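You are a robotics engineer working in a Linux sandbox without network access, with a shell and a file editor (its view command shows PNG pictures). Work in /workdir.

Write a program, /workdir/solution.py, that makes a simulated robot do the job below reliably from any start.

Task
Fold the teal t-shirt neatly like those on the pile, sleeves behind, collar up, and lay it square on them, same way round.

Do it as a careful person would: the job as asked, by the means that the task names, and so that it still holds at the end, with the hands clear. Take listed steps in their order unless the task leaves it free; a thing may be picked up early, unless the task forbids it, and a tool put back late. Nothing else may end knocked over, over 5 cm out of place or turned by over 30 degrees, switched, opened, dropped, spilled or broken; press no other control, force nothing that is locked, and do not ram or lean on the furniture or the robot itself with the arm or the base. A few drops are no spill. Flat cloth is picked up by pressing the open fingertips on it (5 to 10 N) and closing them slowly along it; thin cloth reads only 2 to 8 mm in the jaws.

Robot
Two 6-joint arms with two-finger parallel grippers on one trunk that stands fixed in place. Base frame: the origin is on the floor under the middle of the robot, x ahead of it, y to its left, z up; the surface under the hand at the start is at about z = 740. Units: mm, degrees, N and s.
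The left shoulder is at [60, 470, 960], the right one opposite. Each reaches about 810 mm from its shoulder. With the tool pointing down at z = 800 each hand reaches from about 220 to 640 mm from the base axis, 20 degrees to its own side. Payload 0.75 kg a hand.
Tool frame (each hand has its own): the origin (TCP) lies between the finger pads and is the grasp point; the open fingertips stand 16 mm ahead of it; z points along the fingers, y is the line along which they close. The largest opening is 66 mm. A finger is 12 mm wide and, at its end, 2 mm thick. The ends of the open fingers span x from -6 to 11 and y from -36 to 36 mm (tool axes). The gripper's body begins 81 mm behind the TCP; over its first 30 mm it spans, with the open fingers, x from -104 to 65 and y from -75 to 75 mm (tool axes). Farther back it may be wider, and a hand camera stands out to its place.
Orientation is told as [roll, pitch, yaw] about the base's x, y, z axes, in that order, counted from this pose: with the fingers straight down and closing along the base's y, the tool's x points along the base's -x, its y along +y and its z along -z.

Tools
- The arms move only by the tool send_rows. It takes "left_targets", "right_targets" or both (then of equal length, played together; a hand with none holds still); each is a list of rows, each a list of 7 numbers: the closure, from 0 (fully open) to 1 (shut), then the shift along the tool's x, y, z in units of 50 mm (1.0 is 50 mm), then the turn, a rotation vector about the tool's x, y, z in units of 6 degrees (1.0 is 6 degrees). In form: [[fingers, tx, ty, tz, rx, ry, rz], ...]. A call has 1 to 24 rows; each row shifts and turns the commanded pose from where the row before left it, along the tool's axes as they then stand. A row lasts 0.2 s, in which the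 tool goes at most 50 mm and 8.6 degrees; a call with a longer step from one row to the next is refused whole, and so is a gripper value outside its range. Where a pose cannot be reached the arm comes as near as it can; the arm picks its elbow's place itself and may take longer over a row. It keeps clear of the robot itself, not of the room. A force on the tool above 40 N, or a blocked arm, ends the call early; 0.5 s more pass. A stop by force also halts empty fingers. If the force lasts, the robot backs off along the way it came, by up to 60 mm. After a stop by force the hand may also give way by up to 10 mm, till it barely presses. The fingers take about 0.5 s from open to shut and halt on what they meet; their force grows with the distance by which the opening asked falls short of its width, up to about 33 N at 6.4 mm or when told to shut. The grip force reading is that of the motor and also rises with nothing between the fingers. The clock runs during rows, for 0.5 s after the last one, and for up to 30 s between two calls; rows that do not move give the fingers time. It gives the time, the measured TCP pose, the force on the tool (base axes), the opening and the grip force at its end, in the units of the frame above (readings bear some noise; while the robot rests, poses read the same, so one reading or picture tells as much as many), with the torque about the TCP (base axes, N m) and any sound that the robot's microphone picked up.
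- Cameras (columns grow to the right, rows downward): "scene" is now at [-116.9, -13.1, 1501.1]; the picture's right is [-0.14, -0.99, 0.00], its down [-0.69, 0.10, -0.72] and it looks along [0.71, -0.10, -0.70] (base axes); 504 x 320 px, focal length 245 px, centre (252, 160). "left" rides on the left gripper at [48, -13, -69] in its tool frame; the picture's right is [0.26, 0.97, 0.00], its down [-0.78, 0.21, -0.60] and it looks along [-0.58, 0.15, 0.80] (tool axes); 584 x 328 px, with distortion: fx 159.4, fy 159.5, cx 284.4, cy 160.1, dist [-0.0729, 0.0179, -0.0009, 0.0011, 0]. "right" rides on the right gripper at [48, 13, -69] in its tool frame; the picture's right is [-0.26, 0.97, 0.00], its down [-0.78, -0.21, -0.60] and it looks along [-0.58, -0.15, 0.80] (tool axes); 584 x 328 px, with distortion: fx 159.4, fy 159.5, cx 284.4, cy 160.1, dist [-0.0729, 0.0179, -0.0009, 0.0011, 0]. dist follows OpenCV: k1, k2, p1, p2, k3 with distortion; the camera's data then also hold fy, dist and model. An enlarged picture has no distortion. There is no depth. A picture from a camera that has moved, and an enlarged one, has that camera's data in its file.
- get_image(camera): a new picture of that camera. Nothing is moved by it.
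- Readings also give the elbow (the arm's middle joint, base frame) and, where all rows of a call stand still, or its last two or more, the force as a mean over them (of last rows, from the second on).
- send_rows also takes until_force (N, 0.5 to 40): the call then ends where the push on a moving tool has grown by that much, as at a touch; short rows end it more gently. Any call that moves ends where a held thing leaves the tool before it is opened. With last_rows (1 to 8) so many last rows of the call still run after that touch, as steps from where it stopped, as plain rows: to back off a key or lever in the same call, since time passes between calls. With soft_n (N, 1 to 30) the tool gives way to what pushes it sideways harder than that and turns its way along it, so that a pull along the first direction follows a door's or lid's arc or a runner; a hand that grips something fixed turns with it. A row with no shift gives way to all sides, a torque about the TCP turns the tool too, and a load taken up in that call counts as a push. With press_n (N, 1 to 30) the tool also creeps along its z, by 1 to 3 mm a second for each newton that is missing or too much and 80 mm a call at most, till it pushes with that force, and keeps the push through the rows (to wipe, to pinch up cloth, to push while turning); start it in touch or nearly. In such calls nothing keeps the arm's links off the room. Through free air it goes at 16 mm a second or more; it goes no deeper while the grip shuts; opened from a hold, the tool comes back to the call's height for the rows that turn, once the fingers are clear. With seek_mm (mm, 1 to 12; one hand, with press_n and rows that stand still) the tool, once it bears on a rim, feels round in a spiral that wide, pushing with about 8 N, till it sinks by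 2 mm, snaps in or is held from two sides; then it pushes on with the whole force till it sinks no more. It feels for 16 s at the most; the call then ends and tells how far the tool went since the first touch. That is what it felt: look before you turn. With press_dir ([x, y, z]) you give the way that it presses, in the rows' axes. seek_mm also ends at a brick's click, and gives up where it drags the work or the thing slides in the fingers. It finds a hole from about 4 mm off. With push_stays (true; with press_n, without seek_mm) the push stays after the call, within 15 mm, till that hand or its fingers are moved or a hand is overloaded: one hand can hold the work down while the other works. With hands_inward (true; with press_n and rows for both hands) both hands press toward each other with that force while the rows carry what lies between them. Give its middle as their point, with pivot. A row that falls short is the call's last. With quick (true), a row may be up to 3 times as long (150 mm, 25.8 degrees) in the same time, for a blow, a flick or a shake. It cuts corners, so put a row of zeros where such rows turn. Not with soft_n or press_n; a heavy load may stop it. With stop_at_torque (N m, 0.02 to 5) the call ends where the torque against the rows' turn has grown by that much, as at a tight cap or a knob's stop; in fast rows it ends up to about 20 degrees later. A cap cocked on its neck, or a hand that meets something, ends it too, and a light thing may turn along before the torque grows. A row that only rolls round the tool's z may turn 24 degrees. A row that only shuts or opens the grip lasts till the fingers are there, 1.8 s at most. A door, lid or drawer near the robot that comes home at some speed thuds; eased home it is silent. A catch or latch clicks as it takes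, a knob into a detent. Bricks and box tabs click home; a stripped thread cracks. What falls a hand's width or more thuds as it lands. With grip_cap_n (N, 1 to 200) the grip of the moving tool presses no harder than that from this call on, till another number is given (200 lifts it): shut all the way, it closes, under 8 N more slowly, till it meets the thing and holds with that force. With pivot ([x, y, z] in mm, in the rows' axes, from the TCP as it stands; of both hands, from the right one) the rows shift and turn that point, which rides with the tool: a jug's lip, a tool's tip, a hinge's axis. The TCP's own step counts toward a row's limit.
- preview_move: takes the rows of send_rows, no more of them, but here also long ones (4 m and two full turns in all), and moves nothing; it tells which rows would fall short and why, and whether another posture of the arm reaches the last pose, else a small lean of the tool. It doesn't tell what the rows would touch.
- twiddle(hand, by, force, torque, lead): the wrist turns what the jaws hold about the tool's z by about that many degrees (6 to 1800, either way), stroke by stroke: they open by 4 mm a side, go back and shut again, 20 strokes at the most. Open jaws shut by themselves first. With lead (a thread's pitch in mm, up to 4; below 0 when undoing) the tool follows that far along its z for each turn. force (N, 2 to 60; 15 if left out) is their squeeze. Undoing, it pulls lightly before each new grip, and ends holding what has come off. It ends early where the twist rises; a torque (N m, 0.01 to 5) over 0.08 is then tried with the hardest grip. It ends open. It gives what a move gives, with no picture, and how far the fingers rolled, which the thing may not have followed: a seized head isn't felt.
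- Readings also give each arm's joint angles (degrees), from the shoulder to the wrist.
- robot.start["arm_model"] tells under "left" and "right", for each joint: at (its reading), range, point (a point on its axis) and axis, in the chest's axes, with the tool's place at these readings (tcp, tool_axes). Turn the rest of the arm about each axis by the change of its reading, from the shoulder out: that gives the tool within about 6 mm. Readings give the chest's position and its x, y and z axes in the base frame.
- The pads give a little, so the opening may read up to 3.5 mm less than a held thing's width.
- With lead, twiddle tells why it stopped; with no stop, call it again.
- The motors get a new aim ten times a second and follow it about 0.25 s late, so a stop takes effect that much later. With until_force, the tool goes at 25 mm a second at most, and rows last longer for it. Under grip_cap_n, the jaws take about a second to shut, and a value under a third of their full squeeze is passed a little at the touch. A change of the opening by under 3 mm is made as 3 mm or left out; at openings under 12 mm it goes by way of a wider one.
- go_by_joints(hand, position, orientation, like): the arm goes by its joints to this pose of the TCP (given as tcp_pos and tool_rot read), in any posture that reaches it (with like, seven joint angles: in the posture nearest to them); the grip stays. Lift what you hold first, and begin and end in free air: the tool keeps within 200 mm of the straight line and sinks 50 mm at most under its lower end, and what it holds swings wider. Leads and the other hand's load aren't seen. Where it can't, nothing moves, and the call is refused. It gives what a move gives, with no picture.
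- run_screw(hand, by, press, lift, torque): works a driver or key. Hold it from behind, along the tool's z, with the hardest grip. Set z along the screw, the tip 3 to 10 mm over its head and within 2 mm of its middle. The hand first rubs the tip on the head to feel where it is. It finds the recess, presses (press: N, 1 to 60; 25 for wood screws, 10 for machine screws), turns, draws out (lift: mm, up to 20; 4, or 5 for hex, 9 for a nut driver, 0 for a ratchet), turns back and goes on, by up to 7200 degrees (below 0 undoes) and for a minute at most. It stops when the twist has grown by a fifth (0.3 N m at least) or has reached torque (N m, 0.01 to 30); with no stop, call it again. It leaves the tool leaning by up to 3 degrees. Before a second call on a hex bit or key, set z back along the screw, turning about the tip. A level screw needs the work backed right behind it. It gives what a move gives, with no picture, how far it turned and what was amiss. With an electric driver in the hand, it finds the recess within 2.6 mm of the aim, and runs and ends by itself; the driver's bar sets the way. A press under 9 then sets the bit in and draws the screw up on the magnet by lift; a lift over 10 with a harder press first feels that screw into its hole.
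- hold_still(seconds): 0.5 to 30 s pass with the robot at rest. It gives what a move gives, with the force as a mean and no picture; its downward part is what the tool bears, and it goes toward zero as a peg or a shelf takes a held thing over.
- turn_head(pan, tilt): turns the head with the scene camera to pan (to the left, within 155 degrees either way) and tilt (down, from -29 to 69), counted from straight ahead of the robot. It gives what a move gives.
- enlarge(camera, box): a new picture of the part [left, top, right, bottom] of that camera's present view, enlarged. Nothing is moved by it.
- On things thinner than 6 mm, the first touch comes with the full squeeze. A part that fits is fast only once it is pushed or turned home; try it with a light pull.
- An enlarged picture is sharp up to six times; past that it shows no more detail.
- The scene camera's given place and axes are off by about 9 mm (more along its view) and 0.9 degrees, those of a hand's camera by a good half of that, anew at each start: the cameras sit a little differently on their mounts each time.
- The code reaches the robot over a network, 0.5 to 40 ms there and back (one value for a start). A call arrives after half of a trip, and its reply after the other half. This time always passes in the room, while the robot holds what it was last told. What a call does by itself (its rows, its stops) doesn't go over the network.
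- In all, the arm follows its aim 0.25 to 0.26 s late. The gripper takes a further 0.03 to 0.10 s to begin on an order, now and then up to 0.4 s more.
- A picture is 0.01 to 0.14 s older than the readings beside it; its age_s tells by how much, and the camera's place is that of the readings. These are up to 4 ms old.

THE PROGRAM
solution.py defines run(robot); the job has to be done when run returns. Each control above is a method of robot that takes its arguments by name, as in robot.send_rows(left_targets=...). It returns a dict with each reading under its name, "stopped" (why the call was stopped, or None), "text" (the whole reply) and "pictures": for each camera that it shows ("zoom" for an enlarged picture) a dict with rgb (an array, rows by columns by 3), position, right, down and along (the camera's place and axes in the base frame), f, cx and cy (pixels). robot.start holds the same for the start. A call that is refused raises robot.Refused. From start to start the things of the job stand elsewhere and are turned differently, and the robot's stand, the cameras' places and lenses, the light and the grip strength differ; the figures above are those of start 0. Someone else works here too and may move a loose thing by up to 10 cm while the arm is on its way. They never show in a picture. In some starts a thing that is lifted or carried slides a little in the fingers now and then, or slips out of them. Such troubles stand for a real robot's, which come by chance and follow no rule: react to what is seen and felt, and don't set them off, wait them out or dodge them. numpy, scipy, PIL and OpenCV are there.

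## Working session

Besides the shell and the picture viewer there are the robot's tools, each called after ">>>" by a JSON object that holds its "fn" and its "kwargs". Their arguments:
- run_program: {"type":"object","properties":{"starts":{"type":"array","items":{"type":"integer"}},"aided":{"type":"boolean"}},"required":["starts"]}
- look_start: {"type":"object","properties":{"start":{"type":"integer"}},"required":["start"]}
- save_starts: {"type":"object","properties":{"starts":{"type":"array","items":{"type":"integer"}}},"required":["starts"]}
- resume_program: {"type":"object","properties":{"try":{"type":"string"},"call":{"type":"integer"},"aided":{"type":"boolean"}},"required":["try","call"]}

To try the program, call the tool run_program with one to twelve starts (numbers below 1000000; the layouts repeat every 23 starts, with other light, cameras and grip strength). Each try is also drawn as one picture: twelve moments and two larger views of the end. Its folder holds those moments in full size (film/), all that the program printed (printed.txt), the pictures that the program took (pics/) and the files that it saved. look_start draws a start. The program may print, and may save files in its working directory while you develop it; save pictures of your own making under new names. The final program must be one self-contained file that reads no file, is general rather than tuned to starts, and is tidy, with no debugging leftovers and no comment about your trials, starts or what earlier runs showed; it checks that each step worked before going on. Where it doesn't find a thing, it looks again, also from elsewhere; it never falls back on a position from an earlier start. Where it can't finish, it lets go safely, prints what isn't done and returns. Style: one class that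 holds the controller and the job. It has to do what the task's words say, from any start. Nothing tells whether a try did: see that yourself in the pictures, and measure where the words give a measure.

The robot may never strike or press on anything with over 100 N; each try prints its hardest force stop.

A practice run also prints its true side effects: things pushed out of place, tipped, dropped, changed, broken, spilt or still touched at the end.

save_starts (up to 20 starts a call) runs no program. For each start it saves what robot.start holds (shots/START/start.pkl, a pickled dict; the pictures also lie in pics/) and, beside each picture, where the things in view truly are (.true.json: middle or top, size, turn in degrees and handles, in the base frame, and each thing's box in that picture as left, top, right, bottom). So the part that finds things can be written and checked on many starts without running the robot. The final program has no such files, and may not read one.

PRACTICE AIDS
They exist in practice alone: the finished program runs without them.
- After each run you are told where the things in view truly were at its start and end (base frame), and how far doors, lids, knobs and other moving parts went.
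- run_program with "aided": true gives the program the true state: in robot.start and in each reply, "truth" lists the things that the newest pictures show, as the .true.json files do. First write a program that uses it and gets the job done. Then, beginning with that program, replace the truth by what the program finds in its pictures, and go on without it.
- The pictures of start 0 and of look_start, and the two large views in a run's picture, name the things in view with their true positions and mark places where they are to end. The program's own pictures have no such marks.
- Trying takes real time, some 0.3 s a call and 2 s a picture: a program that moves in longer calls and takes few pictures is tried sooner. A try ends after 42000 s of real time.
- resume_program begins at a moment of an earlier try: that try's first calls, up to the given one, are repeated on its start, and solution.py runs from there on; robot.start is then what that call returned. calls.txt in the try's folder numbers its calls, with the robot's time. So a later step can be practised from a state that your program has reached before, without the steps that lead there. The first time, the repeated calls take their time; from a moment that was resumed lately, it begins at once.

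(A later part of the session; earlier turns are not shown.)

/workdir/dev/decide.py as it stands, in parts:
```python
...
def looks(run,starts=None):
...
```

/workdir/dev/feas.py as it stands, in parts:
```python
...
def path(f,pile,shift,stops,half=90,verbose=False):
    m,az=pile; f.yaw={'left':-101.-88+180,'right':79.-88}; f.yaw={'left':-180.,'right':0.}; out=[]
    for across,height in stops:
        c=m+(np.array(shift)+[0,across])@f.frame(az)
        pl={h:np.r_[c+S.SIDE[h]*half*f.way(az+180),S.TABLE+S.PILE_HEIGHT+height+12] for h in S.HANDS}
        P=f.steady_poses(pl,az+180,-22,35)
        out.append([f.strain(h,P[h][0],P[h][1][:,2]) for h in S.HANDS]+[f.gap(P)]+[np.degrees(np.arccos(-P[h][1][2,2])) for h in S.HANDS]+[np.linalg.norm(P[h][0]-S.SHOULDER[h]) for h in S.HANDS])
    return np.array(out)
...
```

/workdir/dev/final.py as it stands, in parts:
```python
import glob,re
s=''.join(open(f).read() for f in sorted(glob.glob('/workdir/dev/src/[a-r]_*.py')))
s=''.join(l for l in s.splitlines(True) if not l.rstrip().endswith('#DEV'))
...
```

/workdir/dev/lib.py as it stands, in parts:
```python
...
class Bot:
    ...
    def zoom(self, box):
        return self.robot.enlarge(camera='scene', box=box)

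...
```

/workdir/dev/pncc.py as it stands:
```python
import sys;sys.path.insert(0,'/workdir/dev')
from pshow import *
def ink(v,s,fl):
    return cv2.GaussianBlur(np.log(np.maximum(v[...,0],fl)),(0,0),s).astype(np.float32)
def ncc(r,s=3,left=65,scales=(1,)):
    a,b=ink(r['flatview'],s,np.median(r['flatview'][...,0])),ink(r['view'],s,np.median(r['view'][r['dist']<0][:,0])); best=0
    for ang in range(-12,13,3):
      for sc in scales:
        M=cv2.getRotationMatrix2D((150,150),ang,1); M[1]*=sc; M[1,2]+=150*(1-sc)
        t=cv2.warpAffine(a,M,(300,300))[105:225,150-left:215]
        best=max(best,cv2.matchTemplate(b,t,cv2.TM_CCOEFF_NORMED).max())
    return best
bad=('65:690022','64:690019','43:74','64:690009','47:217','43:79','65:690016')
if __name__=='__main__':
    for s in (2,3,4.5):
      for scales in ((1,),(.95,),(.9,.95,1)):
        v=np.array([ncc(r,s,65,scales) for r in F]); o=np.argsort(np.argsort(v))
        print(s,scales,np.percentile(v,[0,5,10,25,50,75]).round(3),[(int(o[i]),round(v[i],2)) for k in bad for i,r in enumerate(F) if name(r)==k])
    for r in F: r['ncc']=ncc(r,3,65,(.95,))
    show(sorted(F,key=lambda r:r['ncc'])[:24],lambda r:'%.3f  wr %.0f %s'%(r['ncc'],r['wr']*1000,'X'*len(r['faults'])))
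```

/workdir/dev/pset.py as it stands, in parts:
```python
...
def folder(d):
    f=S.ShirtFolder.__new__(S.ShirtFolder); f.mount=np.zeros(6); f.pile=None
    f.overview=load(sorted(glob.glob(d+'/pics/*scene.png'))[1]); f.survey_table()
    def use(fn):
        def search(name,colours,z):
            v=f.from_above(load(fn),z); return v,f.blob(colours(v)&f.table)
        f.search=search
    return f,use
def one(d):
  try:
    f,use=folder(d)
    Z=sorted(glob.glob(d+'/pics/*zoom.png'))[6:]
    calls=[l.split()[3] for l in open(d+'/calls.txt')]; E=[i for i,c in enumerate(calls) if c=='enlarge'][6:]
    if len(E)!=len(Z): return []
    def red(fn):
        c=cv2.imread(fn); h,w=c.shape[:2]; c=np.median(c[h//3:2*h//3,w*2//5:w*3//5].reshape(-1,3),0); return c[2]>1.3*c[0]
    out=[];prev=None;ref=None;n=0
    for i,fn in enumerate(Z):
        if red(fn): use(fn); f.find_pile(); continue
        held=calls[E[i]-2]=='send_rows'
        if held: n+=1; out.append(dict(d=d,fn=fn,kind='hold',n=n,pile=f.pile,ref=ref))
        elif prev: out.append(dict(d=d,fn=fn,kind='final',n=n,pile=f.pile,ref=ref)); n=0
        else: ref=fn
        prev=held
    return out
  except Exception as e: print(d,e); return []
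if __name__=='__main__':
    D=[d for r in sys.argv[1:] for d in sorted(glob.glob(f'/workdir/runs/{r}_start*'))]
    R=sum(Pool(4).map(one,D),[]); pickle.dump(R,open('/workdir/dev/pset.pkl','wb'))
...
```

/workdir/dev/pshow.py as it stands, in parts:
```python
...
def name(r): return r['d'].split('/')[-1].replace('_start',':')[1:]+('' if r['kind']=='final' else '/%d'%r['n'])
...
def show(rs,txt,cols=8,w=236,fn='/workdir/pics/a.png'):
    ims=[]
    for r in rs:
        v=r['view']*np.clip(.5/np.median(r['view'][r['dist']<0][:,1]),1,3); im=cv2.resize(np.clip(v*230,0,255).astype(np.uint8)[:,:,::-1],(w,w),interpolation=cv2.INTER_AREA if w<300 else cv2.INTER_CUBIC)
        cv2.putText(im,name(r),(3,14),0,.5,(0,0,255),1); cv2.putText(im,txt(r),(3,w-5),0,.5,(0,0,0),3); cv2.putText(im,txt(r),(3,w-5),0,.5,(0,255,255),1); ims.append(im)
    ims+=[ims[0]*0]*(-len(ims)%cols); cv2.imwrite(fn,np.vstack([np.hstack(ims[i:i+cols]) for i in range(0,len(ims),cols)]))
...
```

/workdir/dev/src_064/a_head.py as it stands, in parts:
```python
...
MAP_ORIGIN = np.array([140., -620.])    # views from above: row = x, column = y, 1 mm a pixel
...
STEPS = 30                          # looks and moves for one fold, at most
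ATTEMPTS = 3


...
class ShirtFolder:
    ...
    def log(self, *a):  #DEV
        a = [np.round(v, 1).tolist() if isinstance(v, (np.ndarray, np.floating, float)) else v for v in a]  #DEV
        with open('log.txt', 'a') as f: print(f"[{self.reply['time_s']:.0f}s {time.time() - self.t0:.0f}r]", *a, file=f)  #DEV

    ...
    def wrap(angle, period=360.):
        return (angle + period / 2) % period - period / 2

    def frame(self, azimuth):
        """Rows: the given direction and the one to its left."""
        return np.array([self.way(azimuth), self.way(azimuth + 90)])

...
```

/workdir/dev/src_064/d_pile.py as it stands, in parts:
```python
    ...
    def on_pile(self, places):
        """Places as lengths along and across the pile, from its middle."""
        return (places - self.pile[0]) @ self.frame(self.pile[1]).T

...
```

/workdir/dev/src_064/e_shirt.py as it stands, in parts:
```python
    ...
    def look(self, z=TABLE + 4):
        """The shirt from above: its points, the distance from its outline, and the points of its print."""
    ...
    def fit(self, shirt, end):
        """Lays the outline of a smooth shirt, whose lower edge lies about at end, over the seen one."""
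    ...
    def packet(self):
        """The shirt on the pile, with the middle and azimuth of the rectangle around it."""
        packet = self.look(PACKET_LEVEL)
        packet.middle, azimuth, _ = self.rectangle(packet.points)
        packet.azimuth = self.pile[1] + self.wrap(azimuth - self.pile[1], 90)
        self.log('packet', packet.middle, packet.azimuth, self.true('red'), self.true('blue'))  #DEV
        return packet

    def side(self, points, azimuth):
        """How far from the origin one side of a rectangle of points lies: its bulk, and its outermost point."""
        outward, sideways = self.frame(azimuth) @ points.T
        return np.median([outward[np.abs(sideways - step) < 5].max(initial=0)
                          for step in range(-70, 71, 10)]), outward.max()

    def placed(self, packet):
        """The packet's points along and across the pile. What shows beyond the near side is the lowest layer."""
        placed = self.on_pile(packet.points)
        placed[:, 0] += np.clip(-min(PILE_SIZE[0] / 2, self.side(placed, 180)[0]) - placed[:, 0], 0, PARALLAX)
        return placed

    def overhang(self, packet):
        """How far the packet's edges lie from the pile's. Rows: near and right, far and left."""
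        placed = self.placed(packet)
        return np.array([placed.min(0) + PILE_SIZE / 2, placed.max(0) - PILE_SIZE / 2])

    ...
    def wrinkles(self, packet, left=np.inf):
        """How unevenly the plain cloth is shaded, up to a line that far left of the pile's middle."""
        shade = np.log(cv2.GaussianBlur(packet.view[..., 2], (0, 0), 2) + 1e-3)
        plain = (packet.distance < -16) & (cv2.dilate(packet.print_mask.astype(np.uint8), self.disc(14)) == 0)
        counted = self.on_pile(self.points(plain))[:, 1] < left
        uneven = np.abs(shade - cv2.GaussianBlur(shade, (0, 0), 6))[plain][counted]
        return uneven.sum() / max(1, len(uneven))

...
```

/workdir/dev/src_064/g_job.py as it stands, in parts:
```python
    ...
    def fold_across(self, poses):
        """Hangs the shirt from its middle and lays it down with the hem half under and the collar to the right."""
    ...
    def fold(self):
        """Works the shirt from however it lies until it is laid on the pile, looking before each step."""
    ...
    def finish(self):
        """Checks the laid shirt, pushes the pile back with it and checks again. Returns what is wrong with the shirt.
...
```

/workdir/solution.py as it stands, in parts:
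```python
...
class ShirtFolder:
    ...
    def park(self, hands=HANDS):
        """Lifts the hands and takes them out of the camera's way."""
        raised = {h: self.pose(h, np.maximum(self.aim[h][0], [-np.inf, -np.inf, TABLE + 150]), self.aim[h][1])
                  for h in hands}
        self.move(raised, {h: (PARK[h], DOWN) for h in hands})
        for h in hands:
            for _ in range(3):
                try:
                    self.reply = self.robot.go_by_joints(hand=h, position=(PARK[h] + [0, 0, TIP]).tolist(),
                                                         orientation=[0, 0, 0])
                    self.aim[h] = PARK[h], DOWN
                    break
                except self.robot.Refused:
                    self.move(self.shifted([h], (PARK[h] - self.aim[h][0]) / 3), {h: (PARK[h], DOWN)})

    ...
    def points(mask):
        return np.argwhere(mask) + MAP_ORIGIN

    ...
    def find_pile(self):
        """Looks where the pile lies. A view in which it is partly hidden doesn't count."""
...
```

View /workdir/pics/a.png

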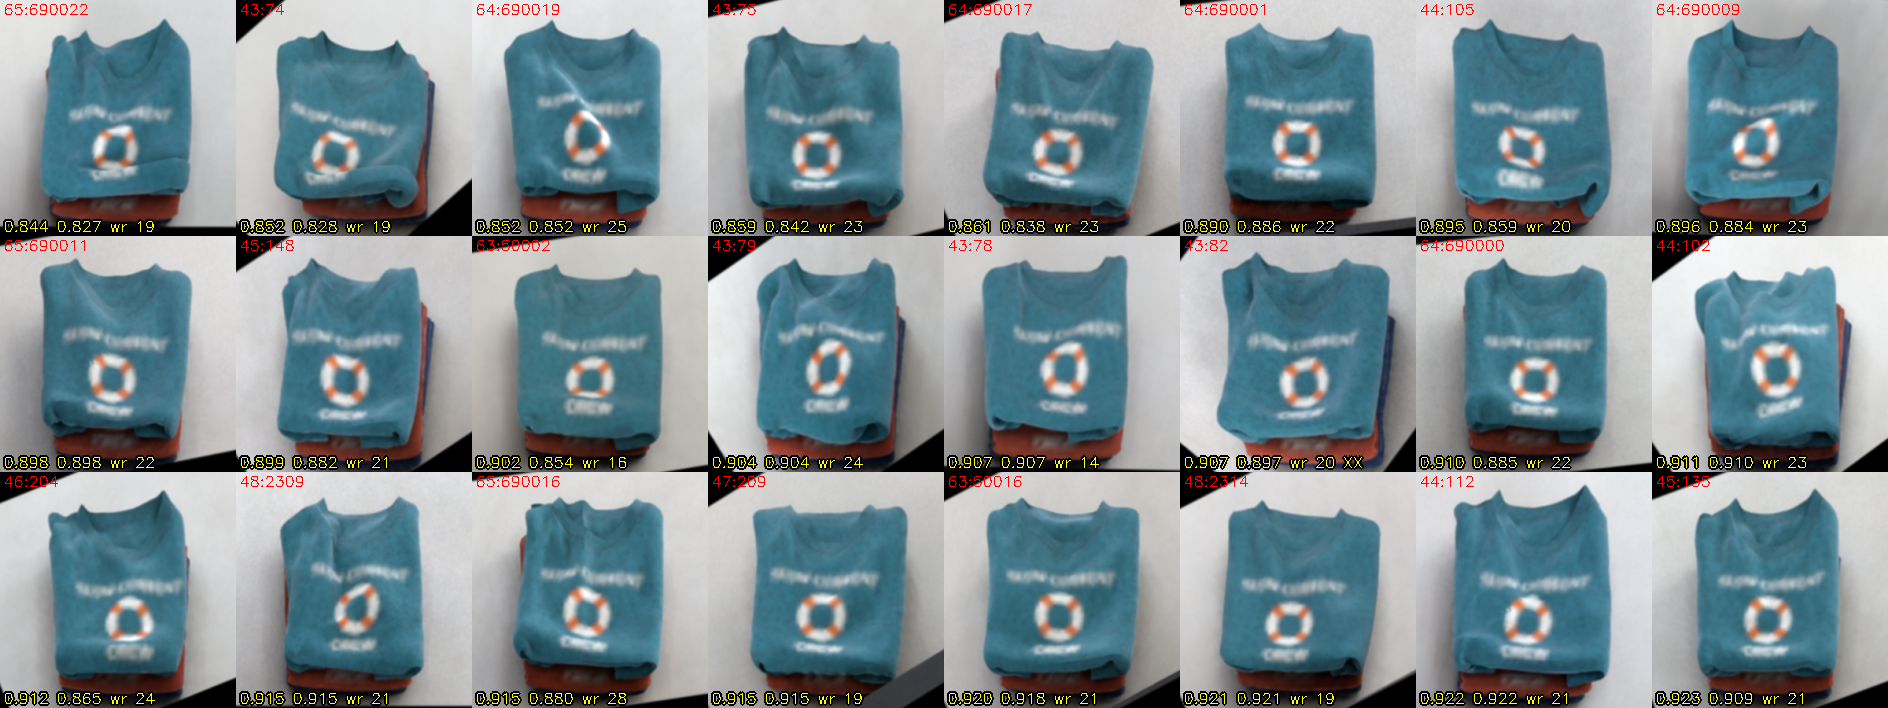

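```bash
cd /workdir && grep -n "def wrinkles" -A 32 dev/src/e_shirt.py; grep -n "longer = " -B4 -A12 dev/src/g_job.py; grep -n "def fold(self" -A 75 dev/src/g_job.py; grep -n "self.kinds = " -B3 -A3 dev/src/a_head.py; grep -n "def look" -A 16 dev/src/e_shirt.py
```

```text
111:    def wrinkles(self, packet, left=np.inf):
112-        """How unevenly the plain cloth is shaded, up to a line that far left of the pile's middle."""
113-        shade = np.log(cv2.GaussianBlur(packet.view[..., 2], (0, 0), 2) + 1e-3)
114-        plain = (packet.distance < -16) & (cv2.dilate(packet.print_mask.astype(np.uint8), self.disc(14)) == 0)
115-        counted = self.on_pile(self.points(plain))[:, 1] < left
116-        uneven = np.abs(shade - cv2.GaussianBlur(shade, (0, 0), 6))[plain][counted]
117-        return uneven.sum() / max(1, len(uneven))
118-
119-    def faults(self, packet, tolerance=1.):
120-        """What is wrong with the shirt as it lies on the pile. The tolerance scales the limits."""
121-        turned = self.frame(packet.azimuth - self.pile[1]).T
122-        points, printed = self.placed(packet) @ turned, self.on_pile(packet.printed) @ turned
123-        size, middle = np.ptp(points, axis=0), (points.min(0) + points.max(0)) / 2
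124-        sticking_out = max(np.ptp(self.side(points - middle, turn)) for turn in (90, 180, 270))
125-        checks = {'its size is not that of the pile': np.abs(size - PILE_SIZE).max() > 23 * tolerance,
126-                  'its edges are off those of the pile': np.abs(self.overhang(packet)).max() > 22 * tolerance,
127-                  'it is not square': len(points) < .82 * size.prod() or abs(packet.azimuth - self.pile[1]) > 9,
128-                  'a part sticks out': sticking_out > 15 * tolerance,
129-                  'it is wrinkled': self.wrinkles(packet) > .032 * tolerance,
130-                  'its front is not in the middle on top':
131-                      len(printed) < 2800 or np.abs(printed.mean(0) - middle + [25, 0]).max() > 21 * tolerance}
132-        self.log('faults', size, 'edges', self.overhang(packet), 'fill', 100 * len(points) / size.prod(), 'out', sticking_out, 'wr', self.wrinkles(packet) * 1000, 'print', len(printed), printed.sum(0) / max(1, len(printed)) - middle, [k for k, v in checks.items() if v])  #DEV
133-        return [fault for fault, found in checks.items() if found]
134-
208-            packet = self.packet()
209-            overhang, slant = self.overhang(packet) + np.diag([0, SPREAD]), self.slant(packet)
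210-            flap, shoulder = np.ptp(self.side(self.placed(packet), 180)), self.shoulder(packet)
211-            self.log('inhold', overhang, 'flap', flap, shoulder, self.wrinkles(packet, 25) * 1000, 'slant', slant)  #DEV
212:            longer = overhang[1, 0] - overhang[0, 0]
213-            if max(np.abs(overhang).max() / 20, longer / 17, -longer / 22, abs(slant) / 7, flap / 13.5, shoulder / 24,
214-                   self.wrinkles(packet, 25) / .036) < tolerance:
215-                break
216-            off = np.clip(overhang.mean(0) - [6, 0], -20, 20)
217-            trim.shift -= [.35, .75] * off
218-            trim.rise = np.clip(trim.rise - .8 * off[0] + .25 * flap, -20, 26)
219-            trim.twist = np.clip(trim.twist - .6 * slant, -3, 6)
220-        return self.let_go(held)
221-
222-    def fold(self):
223-        """Works the shirt from however it lies until it is laid on the pile, looking before each step."""
224-        for _ in range(STEPS):
222:    def fold(self):
223-        """Works the shirt from however it lies until it is laid on the pile, looking before each step."""
224-        for _ in range(STEPS):
225-            shirt = self.look()
226-            if self.beyond(shirt, self.pile[0]) < 50:
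227-                self.take_off()
228-                continue
229-            halved, flat = self.fit(shirt, HALVED), self.fit(shirt, HEM)
230-            if poses := self.side_grasp(shirt, halved):
231-                if not self.fetch_pile(shirt) and self.fold_onto_pile(poses, halved):
232-                    return
233-            elif poses := self.crease_grasp(shirt, flat):
234-                self.fold_across(poses)
235-            else:
236-                self.find_pile()
237-                if not self.return_pile(self.find_pile, shirt):
238-                    self.shake_out(shirt, flat)
239-        raise RuntimeError('the t-shirt could not be folded')
240-
241-    # ---------------------------------------------------------------- the job
242-
243-    def finish(self):
244-        """Checks the laid shirt, pushes the pile back with it and checks again. Returns what is wrong with the shirt.
245-
246-        The second check is more lenient, as the shirt is then seen more from the side.
247-        """
248-        packet = self.packet()
249-        faults = self.faults(packet)
250-        offset, turn = self.frame(packet.azimuth) @ (self.pile[0] - packet.middle), self.pile[1] - packet.azimuth
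251-
252-        def follow_pile():
253-            nonlocal packet
254-            packet = self.packet()
255-            self.pile = packet.middle + offset @ self.frame(packet.azimuth), packet.azimuth + turn
256-
257-        self.return_pile(follow_pile)
258-        return faults or self.faults(packet, 1.4)
259-
260-    def job(self):
261-        """Folds the shirt, again if it comes out badly. Returns what is left wrong."""
262-        self.park()
263-        self.calibrate()
264-        self.find_pile()
265-        for _ in range(ATTEMPTS):
266-            self.fold()
267-            faults = self.finish()
268-            if not faults:
269-                break
270-        return [f'the t-shirt is on the pile, but {fault}' for fault in faults]
271-
272-    def run(self):
273-        try:
274-            undone = self.job()
275-        except (RuntimeError, ValueError, self.robot.Refused) as trouble:
276-            undone = [str(trouble)]
277-            with suppress(RuntimeError, ValueError, self.robot.Refused):
278-                self.set_down()
279-                if self.home:
280-                    self.return_pile(self.find_pile, self.look())
281-        if not self.pile_at_home():
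282-            undone.append('the pile is not back in its place')
283-        for what in undone:
284-            print('Not done:', what)
67-        self.yaw = {}                   # of each holding hand, from the line between the hands
68-        self.misses = 0
69-        self.ends = []                  # where the shirt was last let go, the newer tip first
70:        self.kinds = []                 # of the holds by which it has been laid out
71-        self.head = None
72-        self.overview = None
73-        self.mount = np.zeros(6)
3:    def look(self, z=TABLE + 4):
4-        """The shirt from above: its points, the distance from its outline, and the points of its print."""
5-        view, mask = self.search('the teal t-shirt', self.teal, z)
6-        points = self.points(mask)
7-        inside = cv2.distanceTransform(mask.astype(np.uint8), cv2.DIST_L2, 5)
8-        outside = cv2.distanceTransform((~mask).astype(np.uint8), cv2.DIST_L2, 5)
9-        red, green = view[..., 0], view[..., 1]
10-        printed = (red > 1.9 * np.median(red[mask])) & (red > .75 * green) & (inside > 6)
11-        shirt = SimpleNamespace(view=view, mask=mask, points=points, distance=outside - inside, print_mask=printed,
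12-                                printed=self.points(printed), front_up=printed.sum() > 2500)
13-        self.shots += 1; import pickle; pickle.dump((self.picture, self.mount, self.white, self.true('teal'), z), open(f'look{self.shots:02d}.pkl', 'wb'))  #DEV
14-        self.log('look', self.shots, 'area', len(points), 'print', len(shirt.printed), self.true('teal'))  #DEV
15-        return shirt
16-
17-    @staticmethod
18-    def beyond(shirt, places):
19-        """How far outside the shirt's outline each place is; negative inside."""
```

```bash
cd /workdir && cat > dev/pmargin.py <<'E'
import sys;sys.path.insert(0,'/workdir/dev')
from pset import *
from pshow import R,F,name,show
rows=[]
for r in F:
    f,use=folder(r['d']); f.pile=r['pile']; use(r['fn']); p=f.packet()
    T=f.frame(p.azimuth-f.pile[1]).T; pts=f.placed(p)@T; pr=f.on_pile(p.printed)@T; size=np.ptp(pts,axis=0); mid=(pts.min(0)+pts.max(0))/2
    r['m']=[*(size-S.PILE_SIZE),np.abs(f.overhang(p)).max(),max(np.ptp(f.side(pts-mid,t)) for t in (90,180,270)),abs(p.azimuth-f.pile[1]),len(pts)/size.prod()*100,np.abs(pr.mean(0)-mid+[25,0]).max(),r['wr']*1000]
M=np.array([r['m'] for r in F])
for k,c in zip('len wid over out turn fill print wr'.split(),M.T): print(k,np.percentile(c,[0,3,10,25,50,75,90,95,97,100]).round(1))
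q=np.max([np.abs(M[:,:2]).max(1)/23,M[:,2]/22,M[:,3]/15,M[:,6]/21,M[:,7]/32],0)
print([(t,int((q>t).sum())) for t in (.8,.85,.9,.95,1)],len(q))
for r,v in zip(F,q): r['q']=v
show(sorted(F,key=lambda r:-r['q'])[:24],lambda r:'%.0f %.0f e%.0f o%.0f t%.0f f%.0f p%.0f'%tuple(r['m'][:7]))
E
python3 dev/pmargin.py
```

```text
len [-17.3 -13.4 -11.5  -7.7  -2.8   2.    8.6  12.7  14.5  24.5]
wid [-19.1 -14.4 -11.6  -6.   -0.9   5.5  10.5  12.2  18.7  26.6]
over [ 1.4  3.9  5.2  6.9 10.5 13.4 15.6 17.  19.1 24.7]
out [ 0.6  1.4  2.1  3.   4.3  6.5 10.2 11.9 13.5 15.9]
turn [0.  0.  0.3 0.6 1.3 2.2 3.4 4.1 4.8 7.9]
fill [83.6 84.9 86.8 88.3 89.8 91.4 92.4 92.9 93.4 95.1]
print [ 0.2  2.1  3.1  5.4  7.8 10.5 12.9 15.1 15.9 20.9]
wr [11.8 14.1 15.3 16.4 18.3 21.  23.1 24.3 25.  28.9]
[(0.8, 19), (0.85, 14), (0.9, 12), (0.95, 8), (1, 6)] 122
```

View /workdir/pics/a.png

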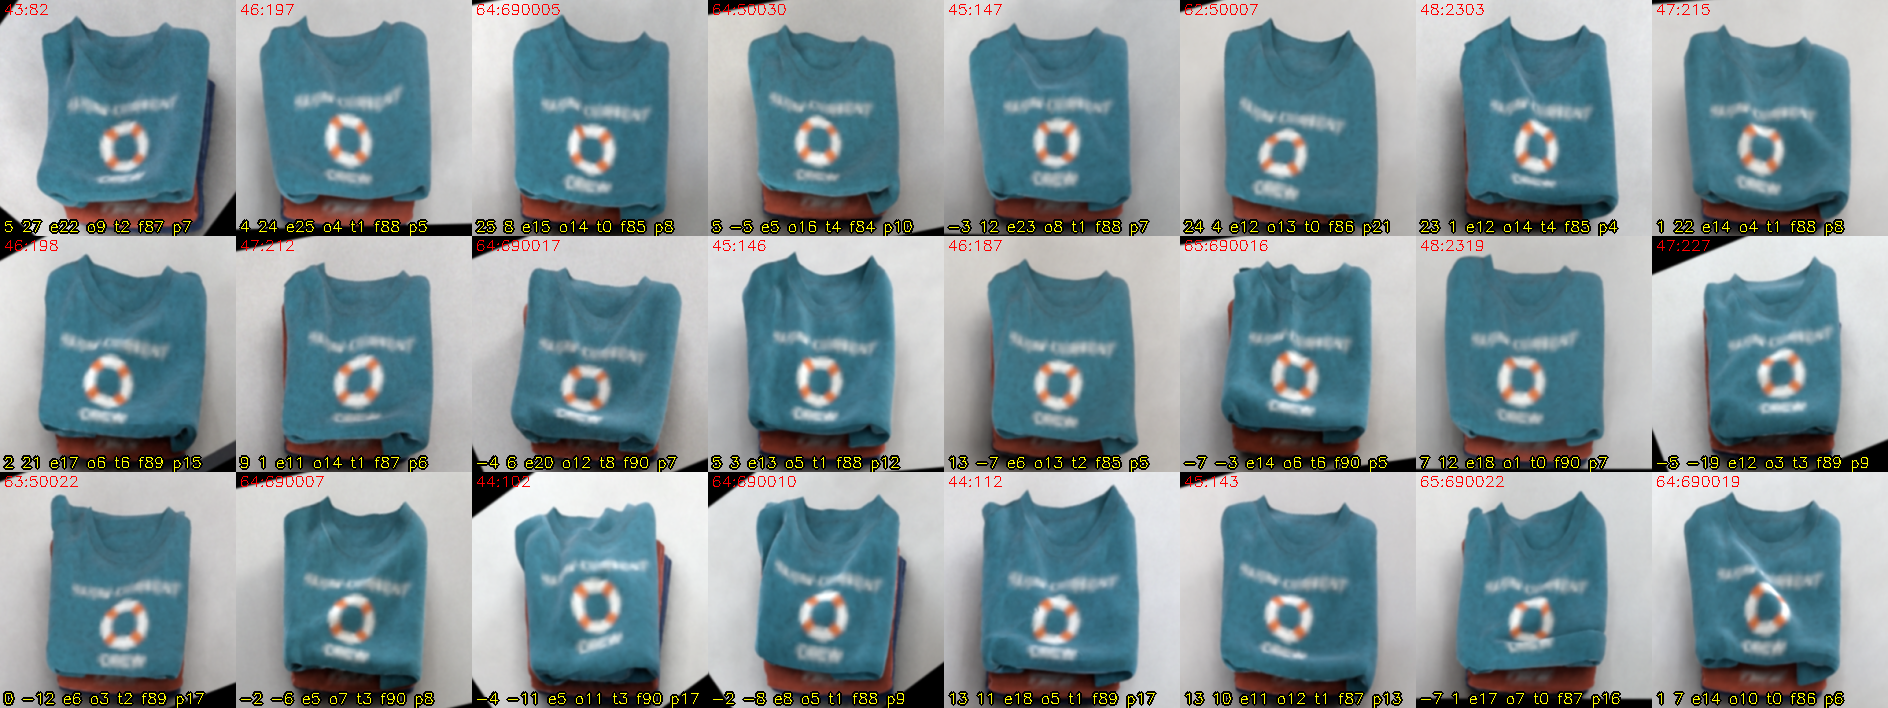

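```bash
cd /workdir && python3 - <<'E'
def sub(fn,a,b):
    fn='/workdir/dev/src/'+fn; s=open(fn).read(); assert s.count(a)==1,(fn,a); open(fn,'w').write(s.replace(a,b))
sub('a_head.py',"ATTEMPTS = 3\n","TOLERANCES = (.92, 1., 1.)          # of each attempt's check; the first leaves room for errors of sight\n")
sub('a_head.py',"        self.head = None\n","        self.motif = None               # its print as it looked on the smooth shirt\n        self.head = None\n")
sub('e_shirt.py',"    def faults(self, packet, tolerance=1.):\n",'''    def ink(self, shirt, middle, azimuth, along, across):
        """How bright the print is on a grid of lengths along and across an azimuth; plain cloth is 0."""
        grid = middle + np.dstack(np.meshgrid(along, across)) @ self.frame(azimuth)
        red = shirt.view[..., 0]
        brightness = map_coordinates(red, (grid - MAP_ORIGIN).T, order=1) / np.median(red[shirt.mask])
        return cv2.GaussianBlur(np.log(brightness.clip(1)), (0, 0), 3)

    def distortion(self, packet):
        """How unlike its smooth self the print looks. This shows pleats and ridges that cast no shadow."""
        if self.motif is None:
            return 0
        span = np.arange(-140, 140)
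        views = (self.ink(packet, self.pile[0], self.pile[1] + turn, stretch * span, span)
                 for turn in range(-12, 13, 3) for stretch in (.93, 1, 1.05))
        return 1 - max(cv2.matchTemplate(view, self.motif, cv2.TM_CCOEFF_NORMED).max() for view in views)

    def faults(self, packet, tolerance):
''')
sub('e_shirt.py',"'it is wrinkled': self.wrinkles(packet) > .032 * tolerance,","'it is not smooth': max(self.wrinkles(packet) / .032, self.distortion(packet) / .14) > tolerance,")
sub('e_shirt.py',"self.wrinkles(packet) * 1000, 'print'","self.wrinkles(packet) * 1000, 'dist', self.distortion(packet) * 1000, 'print'")
sub('g_job.py',"self.wrinkles(packet, 25) / .036) < tolerance:","self.wrinkles(packet, 25) / .036, self.distortion(packet) / .13) < tolerance:")
sub('g_job.py',"self.wrinkles(packet, 25) * 1000, 'slant'","self.wrinkles(packet, 25) * 1000, 'dist', self.distortion(packet) * 1000, 'slant'")
sub('g_job.py',"                self.fold_across(poses)\n","                self.motif = self.ink(shirt, flat.origin, flat.azimuth, range(-75, 45), range(-65, 35))\n                self.fold_across(poses)\n")
sub('g_job.py',"    def finish(self):\n","    def finish(self, tolerance):\n")
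sub('g_job.py',"        faults = self.faults(packet)\n","        faults = self.faults(packet, tolerance)\n")
sub('g_job.py',"""        for _ in range(ATTEMPTS):
            self.fold()
            faults = self.finish()
""","""        for tolerance in TOLERANCES:
            self.fold()
            faults = self.finish(tolerance)
""")
s=open('/workdir/dev/final.py').read()
s=s.replace('''""")):
    assert''','''"""),
("""        shirt = SimpleNamespace(view=view, mask=mask, points=points, distance=outside - inside, print_mask=printed,
                                printed=self.points(printed), front_up=printed.sum() > 2500)
        return shirt
""","""        return SimpleNamespace(view=view, mask=mask, points=points, distance=outside - inside, print_mask=printed,
                               printed=self.points(printed), front_up=printed.sum() > 2500)
""")):
    assert''')
open('/workdir/dev/final.py','w').write(s)
E
python3 dev/final.py && awk 'length>120' solution.py; diff dev/final_064.py solution.py
cat > dev/replay.py <<'E'
import sys;sys.path.insert(0,'/workdir/dev')
from pset import *
ims=[]
for d in [d for r in sys.argv[1:] for d in sorted(glob.glob(f'/workdir/runs/{r}_start*'))]:
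    if open(d+'/printed.txt').read().strip(): print(d,open(d+'/printed.txt').read()[:200]); continue
    f,use=folder(d); f.motif=None
    Z=sorted(glob.glob(d+'/pics/*zoom.png'))[6:]
    def red(fn):
        c=cv2.imread(fn); h,w=c.shape[:2]; c=np.median(c[h//3:2*h//3,w*2//5:w*3//5].reshape(-1,3),0); return c[2]>1.3*c[0]
    R=[i for i,fn in enumerate(Z) if red(fn)]
    for i in R: use(Z[i]); f.find_pile()
    for i in range(R[-1],0,-1):
        if i in R: continue
        use(Z[i]); sh=f.look()
        if len(sh.points)>105000:
            fl=f.fit(sh,S.HEM); f.motif=f.ink(sh,fl.origin,fl.azimuth,range(-75,45),range(-65,35)); break
    calls=[l.split()[3] for l in open(d+'/calls.txt')]; E=[i for i,c in enumerate(calls) if c=='enlarge'][6:]
    k=next(i for i in range(R[-1]+1,len(Z)) if calls[E[i]-2]=='go_by_joints')
    hd=[]
    for i in range(R[-1]+1,k): use(Z[i]); hd.append(int(1000*f.distortion(f.packet())))
    use(Z[k]); p=f.packet(); pts=f.placed(p)@f.frame(p.azimuth-f.pile[1]).T; mid=(pts.min(0)+pts.max(0))/2
    out=max(np.ptp(f.side(pts-mid,t)) for t in (90,180,270))
    first=(f.overhang(p).round().ravel().astype(int),p.azimuth-f.pile[1],f.faults(p,1),f.distortion(p)*1000,f.wrinkles(p)*1000); off,turn=f.frame(p.azimuth)@(f.pile[0]-p.middle),f.pile[1]-p.azimuth
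    use(Z[R[0]]); f.pile=None; f.find_pile(); home=f.pile
    use(Z[-1]); e=f.packet(); f.pile=e.middle+off@f.frame(e.azimuth),e.azimuth+turn
    q=f.placed(e)@f.frame(-turn).T; m=(q.min(0)+q.max(0))/2
    print(d.split('start')[1],'looks',len(Z),'lays',hd,'size',(np.ptp(pts,axis=0)-S.PILE_SIZE).round().astype(int),'edges',first[0],'turn %.0f out %.0f dist %.0f wr %.0f'%(first[1],out,*first[3:]),first[2],'| end',(np.ptp(q,axis=0)-S.PILE_SIZE).round().astype(int),'out %.0f dist %.0f'%(max(np.ptp(f.side(q-m,t)) for t in (90,180,270)),1000*f.distortion(e)),f.faults(e,1),'pile %.0f mm %.0f deg'%(np.linalg.norm(f.pile[0]-home[0]),f.wrap(f.pile[1]-home[1])))
    im=cv2.convertScaleAbs(cv2.imread(Z[-1]),alpha=210/f.white[1]); im=cv2.resize(im,(472,300)); cv2.putText(im,d.split('start')[1],(3,24),0,.9,(0,0,255),2); ims.append(im)
ims+=[ims[0]*0]*(-len(ims)%4); cv2.imwrite('/workdir/pics/a.png',np.vstack([np.hstack(ims[i:i+4]) for i in range(0,len(ims),4)]))
E
time python3 dev/replay.py 062 064 065
```

```text
1083 lines
53c53
< ATTEMPTS = 3
---
> TOLERANCES = (.92, 1., 1.)          # of each attempt's check; the first leaves room for errors of sight
69a70
>         self.motif = None               # its print as it looked on the smooth shirt
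523,525c524,525
<         shirt = SimpleNamespace(view=view, mask=mask, points=points, distance=outside - inside, print_mask=printed,
<                                 printed=self.points(printed), front_up=printed.sum() > 2500)
<         return shirt
---
>         return SimpleNamespace(view=view, mask=mask, points=points, distance=outside - inside, print_mask=printed,
>                                printed=self.points(printed), front_up=printed.sum() > 2500)
627c627,643
<     def faults(self, packet, tolerance=1.):
---
>     def ink(self, shirt, middle, azimuth, along, across):
>         """How bright the print is on a grid of lengths along and across an azimuth; plain cloth is 0."""
>         grid = middle + np.dstack(np.meshgrid(along, across)) @ self.frame(azimuth)
>         red = shirt.view[..., 0]
>         brightness = map_coordinates(red, (grid - MAP_ORIGIN).T, order=1) / np.median(red[shirt.mask])
>         return cv2.GaussianBlur(np.log(brightness.clip(1)), (0, 0), 3)
> 
>     def distortion(self, packet):
>         """How unlike its smooth self the print looks. This shows pleats and ridges that cast no shadow."""
>         if self.motif is None:
>             return 0
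>         span = np.arange(-140, 140)
>         views = (self.ink(packet, self.pile[0], self.pile[1] + turn, stretch * span, span)
>                  for turn in range(-12, 13, 3) for stretch in (.93, 1, 1.05))
>         return 1 - max(cv2.matchTemplate(view, self.motif, cv2.TM_CCOEFF_NORMED).max() for view in views)
> 
>     def faults(self, packet, tolerance):
637c653
<                   'it is wrinkled': self.wrinkles(packet) > .032 * tolerance,
---
>                   'it is not smooth': max(self.wrinkles(packet) / .032, self.distortion(packet) / .14) > tolerance,
996c1012
<                    self.wrinkles(packet, 25) / .036) < tolerance:
---
>                    self.wrinkles(packet, 25) / .036, self.distortion(packet) / .13) < tolerance:
1015a1032
>                 self.motif = self.ink(shirt, flat.origin, flat.azimuth, range(-75, 45), range(-65, 35))
1025c1042
<     def finish(self):
---
>     def finish(self, tolerance):
1031c1048
<         faults = self.faults(packet)
---
>         faults = self.faults(packet, tolerance)
1047c1064
<         for _ in range(ATTEMPTS):
---
>         for tolerance in TOLERANCES:
1049c1066
<             faults = self.finish()
---
>             faults = self.finish(tolerance)
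50001 looks 17 lays [61, 82, 70] size [-1 -5] edges [13  4 12 -3] turn 1 out 5 dist 61 wr 23 [] | end [-2  1] out 8 dist 74 [] pile 8 mm -5 deg
50003 looks 16 lays [49, 58] size [-6  3] edges [ 2 -3 -5  3] turn -2 out 1 dist 44 wr 20 [] | end [-6  4] out 1 dist 48 [] pile 1 mm 4 deg
50005 looks 16 lays [58, 59] size [-10 -13] edges [ 8 10 -4  1] turn 2 out 2 dist 49 wr 16 [] | end [-13  -8] out 4 dist 40 [] pile 7 mm -4 deg
50007 looks 16 lays [31, 38] size [24  4] edges [-12  -6  11  -1] turn 0 out 13 dist 24 wr 15 ['its size is not that of the pile'] | end [23  9] out 13 dist 26 ['its size is not that of the pile'] pile 13 mm -4 deg
50009 looks 11 lays [100] size [-2 -7] edges [12  2  9 -4] turn -0 out 2 dist 45 wr 15 [] | end [-2 -7] out 2 dist 45 [] pile 0 mm 0 deg
50011 looks 15 lays [195] size [-4 -4] edges [ 6 11  2  7] turn 1 out 10 dist 58 wr 23 [] | end [-3 -4] out 11 dist 55 [] pile 5 mm -1 deg
50013 looks 12 lays [110, 58] size [-5 -2] edges [ 7 -4 -1 -5] turn -1 out 2 dist 69 wr 17 [] | end [-5 -2] out 2 dist 69 [] pile 0 mm 0 deg
50015 looks 15 lays [51] size [ 3 -2] edges [-4  3 -2  2] turn 1 out 11 dist 52 wr 16 [] | end [-3 11] out 9 dist 33 [] pile 21 mm -3 deg
50017 looks 16 lays [64, 67] size [-1  6] edges [ 0 -4 -1  3] turn -0 out 6 dist 37 wr 14 [] | end [-2 10] out 7 dist 42 [] pile 9 mm -4 deg
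50019 looks 16 lays [40, 66] size [ -9 -14] edges [10  9  1 -4] turn -1 out 2 dist 65 wr 17 [] | end [-10  -9] out 1 dist 55 [] pile 11 mm 6 deg
50021 looks 16 lays [47, 37] size [ 3 11] edges [ 4 -4  8  8] turn 0 out 1 dist 44 wr 17 [] | end [ 0 15] out 1 dist 44 [] pile 17 mm 8 deg
50023 looks 15 lays [69] size [-5  1] edges [15  8  2 12] turn -3 out 6 dist 74 wr 20 [] | end [-11   9] out 7 dist 65 [] pile 6 mm 3 deg
50030 looks 46 lays [23, 42] size [-1 -5] edges [ 4  4  2 -1] turn 0 out 10 dist 42 wr 16 [] | end [-4  0] out 9 dist 46 [] pile 1 mm -6 deg
690000 looks 16 lays [49, 51] size [-10  -9] edges [14  3  5 -6] turn -0 out 3 dist 105 wr 22 [] | end [-12  -7] out 2 dist 112 [] pile 20 mm -2 deg
690001 looks 16 lays [58, 55] size [-5  3] edges [ 9 -4  4  0] turn -1 out 3 dist 117 wr 22 [] | end [-5  4] out 2 dist 123 [] pile 4 mm 3 deg
690003 looks 16 lays [44, 62] size [ -7 -10] edges [ 9  6  0 -2] turn 1 out 2 dist 51 wr 17 [] | end [-9 -8] out 2 dist 62 [] pile 7 mm -0 deg
690005 looks 16 lays [140, 51] size [25  8] edges [-9 -5 15  3] turn 0 out 14 dist 60 wr 18 ['its size is not that of the pile'] | end [24 12] out 13 dist 91 ['its size is not that of the pile'] pile 9 mm -4 deg
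690007 looks 12 lays [76, 56] size [-2 -6] edges [ 1  2  3 -5] turn -3 out 7 dist 66 wr 26 [] | end [-2 -6] out 7 dist 66 [] pile 1 mm -1 deg
690009 looks 16 lays [172] size [-1  3] edges [ 6  8  9 14] turn -3 out 4 dist 112 wr 23 [] | end [2 4] out 4 dist 95 [] pile 5 mm 1 deg
690010 looks 18 lays [67, 44] size [-2 -8] edges [ 8  2  6 -4] turn -1 out 5 dist 42 wr 26 [] | end [  6 -10] out 4 dist 64 [] pile 17 mm -10 deg
690013 looks 16 lays [47, 99] size [1 1] edges [ 9  2 11  5] turn 2 out 7 dist 60 wr 20 [] | end [-8  7] out 5 dist 57 [] pile 25 mm -2 deg
690015 looks 15 lays [37] size [-2 11] edges [ 7 -5  5  5] turn -1 out 3 dist 24 wr 16 [] | end [-4 28] out 10 dist 21 ['its size is not that of the pile'] pile 5 mm -0 deg
690017 looks 17 lays [161, 191, 178] size [-4  6] edges [  2 -20  -6   6] turn -8 out 12 dist 152 wr 23 ['it is not smooth'] | end [-8 15] out 9 dist 132 ['its edges are off those of the pile'] pile 9 mm 9 deg
690019 looks 17 lays [113, 264, 186] size [1 7] edges [ 7  6  8 14] turn 0 out 10 dist 164 wr 25 ['it is not smooth'] | end [ 0 14] out 12 dist 127 [] pile 15 mm 5 deg
690002 looks 11 lays [28] size [-1  1] edges [ 7 -3  6  0] turn -1 out 2 dist 21 wr 16 [] | end [-1  1] out 2 dist 21 [] pile 0 mm 0 deg
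690004 looks 15 lays [61] size [3 3] edges [0 2 0 9] turn 1 out 6 dist 51 wr 18 [] | end [1 7] out 3 dist 41 [] pile 22 mm -0 deg
690006 looks 15 lays [38] size [-12  -2] edges [ 8  1 -4  0] turn 0 out 2 dist 46 wr 22 [] | end [-12   4] out 3 dist 73 [] pile 19 mm -2 deg
690008 looks 35 lays [53] size [2 5] edges [-11   3  -6   8] turn -1 out 9 dist 53 wr 17 [] | end [ 1 22] out 9 dist 45 [] pile 11 mm 2 deg
690011 looks 11 lays [126] size [-8  2] edges [14  2  5  3] turn -1 out 5 dist 126 wr 22 [] | end [-8  2] out 5 dist 126 [] pile 0 mm 0 deg
690012 looks 16 lays [66, 44] size [  0 -13] edges [15  4 12 -7] turn -1 out 5 dist 29 wr 16 [] | end [  2 -12] out 7 dist 26 [] pile 12 mm -5 deg
690014 looks 11 lays [62] size [-8  4] edges [ 7 -9  2 -2] turn -3 out 3 dist 73 wr 16 [] | end [-8  4] out 3 dist 73 [] pile 0 mm 0 deg
690016 looks 15 lays [104] size [-7 -3] edges [14  2  2  3] turn -6 out 6 dist 98 wr 28 [] | end [-15   5] out 5 dist 95 [] pile 22 mm 11 deg
690018 looks 15 lays [55] size [-9  2] edges [ 9 -5  0 -3] turn -0 out 4 dist 64 wr 20 [] | end [-9  4] out 6 dist 58 [] pile 16 mm 1 deg
690020 looks 16 lays [103] size [-1 -2] edges [ 0  5 -1  3] turn 0 out 6 dist 77 wr 17 [] | end [-1 -9] out 4 dist 109 [] pile 12 mm -1 deg
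690021 looks 15 lays [66] size [ -9 -13] edges [16 12  4  3] turn -2 out 5 dist 64 wr 22 [] | end [-11 -12] out 6 dist 58 [] pile 8 mm 0 deg
690022 looks 16 lays [274, 203] size [-7  1] edges [17  3 10  4] turn 0 out 7 dist 199 wr 19 ['it is not smooth'] | end [-10   7] out 9 dist 226 ['it is not smooth'] pile 11 mm 0 deg
real	2m14.010s
user	2m13.257s
sys	0m0.528s
```

```bash
cd /workdir && cat > dev/ph.py <<'E'
import sys;sys.path.insert(0,'/workdir/dev')
from pncc import *
sc=(.93,1,1.05)
P=[(R[i-1],r) for i,r in enumerate(R) if r['kind']=='final']
for h,r in P:
    for x in (h,r): x['v']=[1000*(1-ncc(x,3,l,sc)) for l in (35,20,10,0)]
P.sort(key=lambda p:p[1]['v'][0]-p[0]['v'][0])
show([x for p in P[:8] for x in p],lambda r:'%.0f %.0f %.0f %.0f'%tuple(r['v']))
for j in range(4):
    print(j,[(name(r),int(h['v'][j]),int(r['v'][j])) for h,r in sorted(P,key=lambda p:-max(p[0]['v'][j],p[1]['v'][j]))[:14]])
E
python3 dev/ph.py
```

```text
0 [('62:50011', 179, 52), ('64:690019', 176, 154), ('43:78', 175, 96), ('64:690017', 170, 138), ('65:690022', 169, 169), ('64:690009', 155, 95), ('43:74', 151, 141), ('43:75', 99, 140), ('44:105', 95, 119), ('65:690011', 117, 119), ('63:50016', 116, 81), ('45:148', 71, 109), ('48:2309', 109, 84), ('63:50018', 106, 65)]
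1 [('62:50011', 173, 48), ('64:690019', 170, 153), ('64:690017', 168, 120), ('65:690022', 159, 161), ('43:78', 147, 82), ('64:690009', 140, 98), ('43:75', 92, 138), ('43:74', 134, 130), ('63:50016', 107, 71), ('65:690020', 104, 76), ('45:148', 69, 101), ('43:85', 98, 74), ('64:690013', 98, 47), ('44:105', 76, 97)]
2 [('64:690017', 164, 106), ('64:690019', 161, 151), ('62:50011', 160, 45), ('65:690022', 153, 153), ('43:75', 93, 139), ('43:78', 121, 65), ('64:690009', 121, 89), ('43:74', 106, 101), ('65:690020', 103, 73), ('63:50016', 100, 65), ('64:690013', 99, 47), ('65:690016', 97, 78), ('62:50009', 92, 31), ('43:85', 91, 68)]
3 [('64:690017', 154, 98), ('65:690022', 131, 133), ('62:50011', 132, 39), ('64:690019', 126, 109), ('43:75', 88, 125), ('43:78', 94, 48), ('64:690013', 93, 45), ('63:50016', 92, 60), ('64:690009', 92, 71), ('65:690016', 90, 58), ('65:690020', 90, 58), ('43:79', 27, 89), ('62:50009', 88, 28), ('43:82', 59, 79)]
```

View /workdir/pics/a.png

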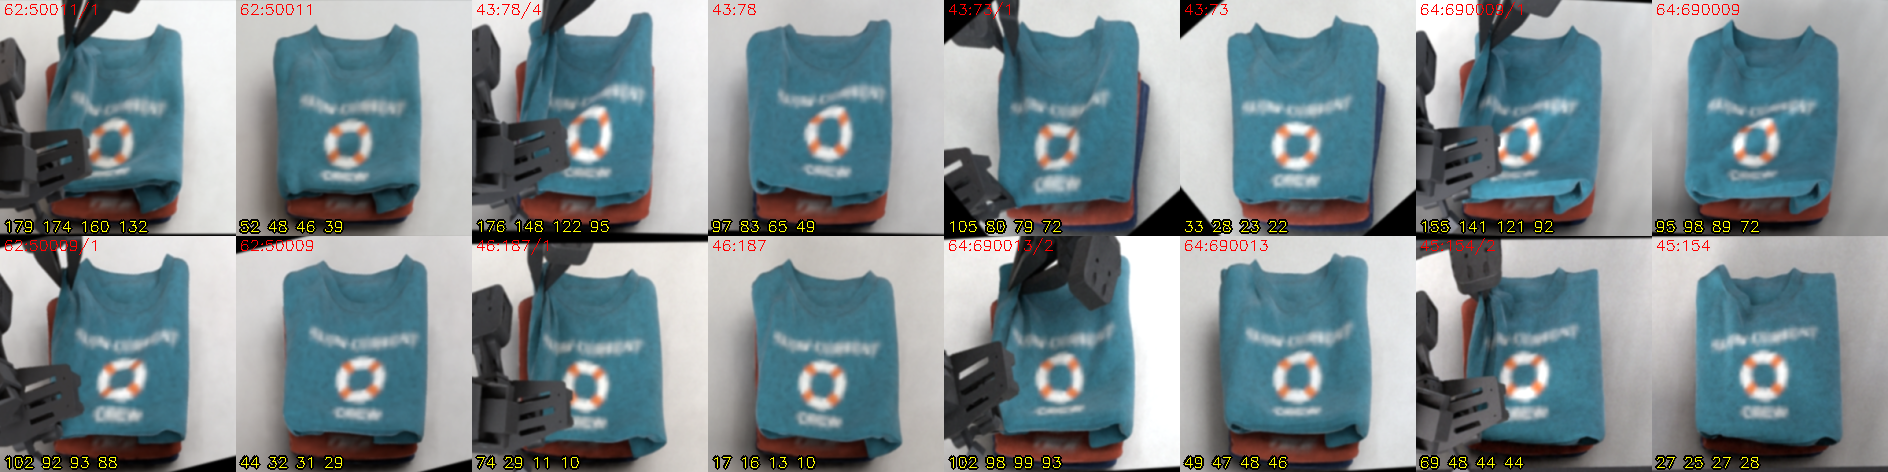

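```bash
cd /workdir && cp solution.py dev/final_066.py && cp -r dev/src dev/src_066 && python3 -m py_compile solution.py && md5sum solution.py
```

```text
b3ad513d410509c46b85a5ca0125cf75  solution.py
```

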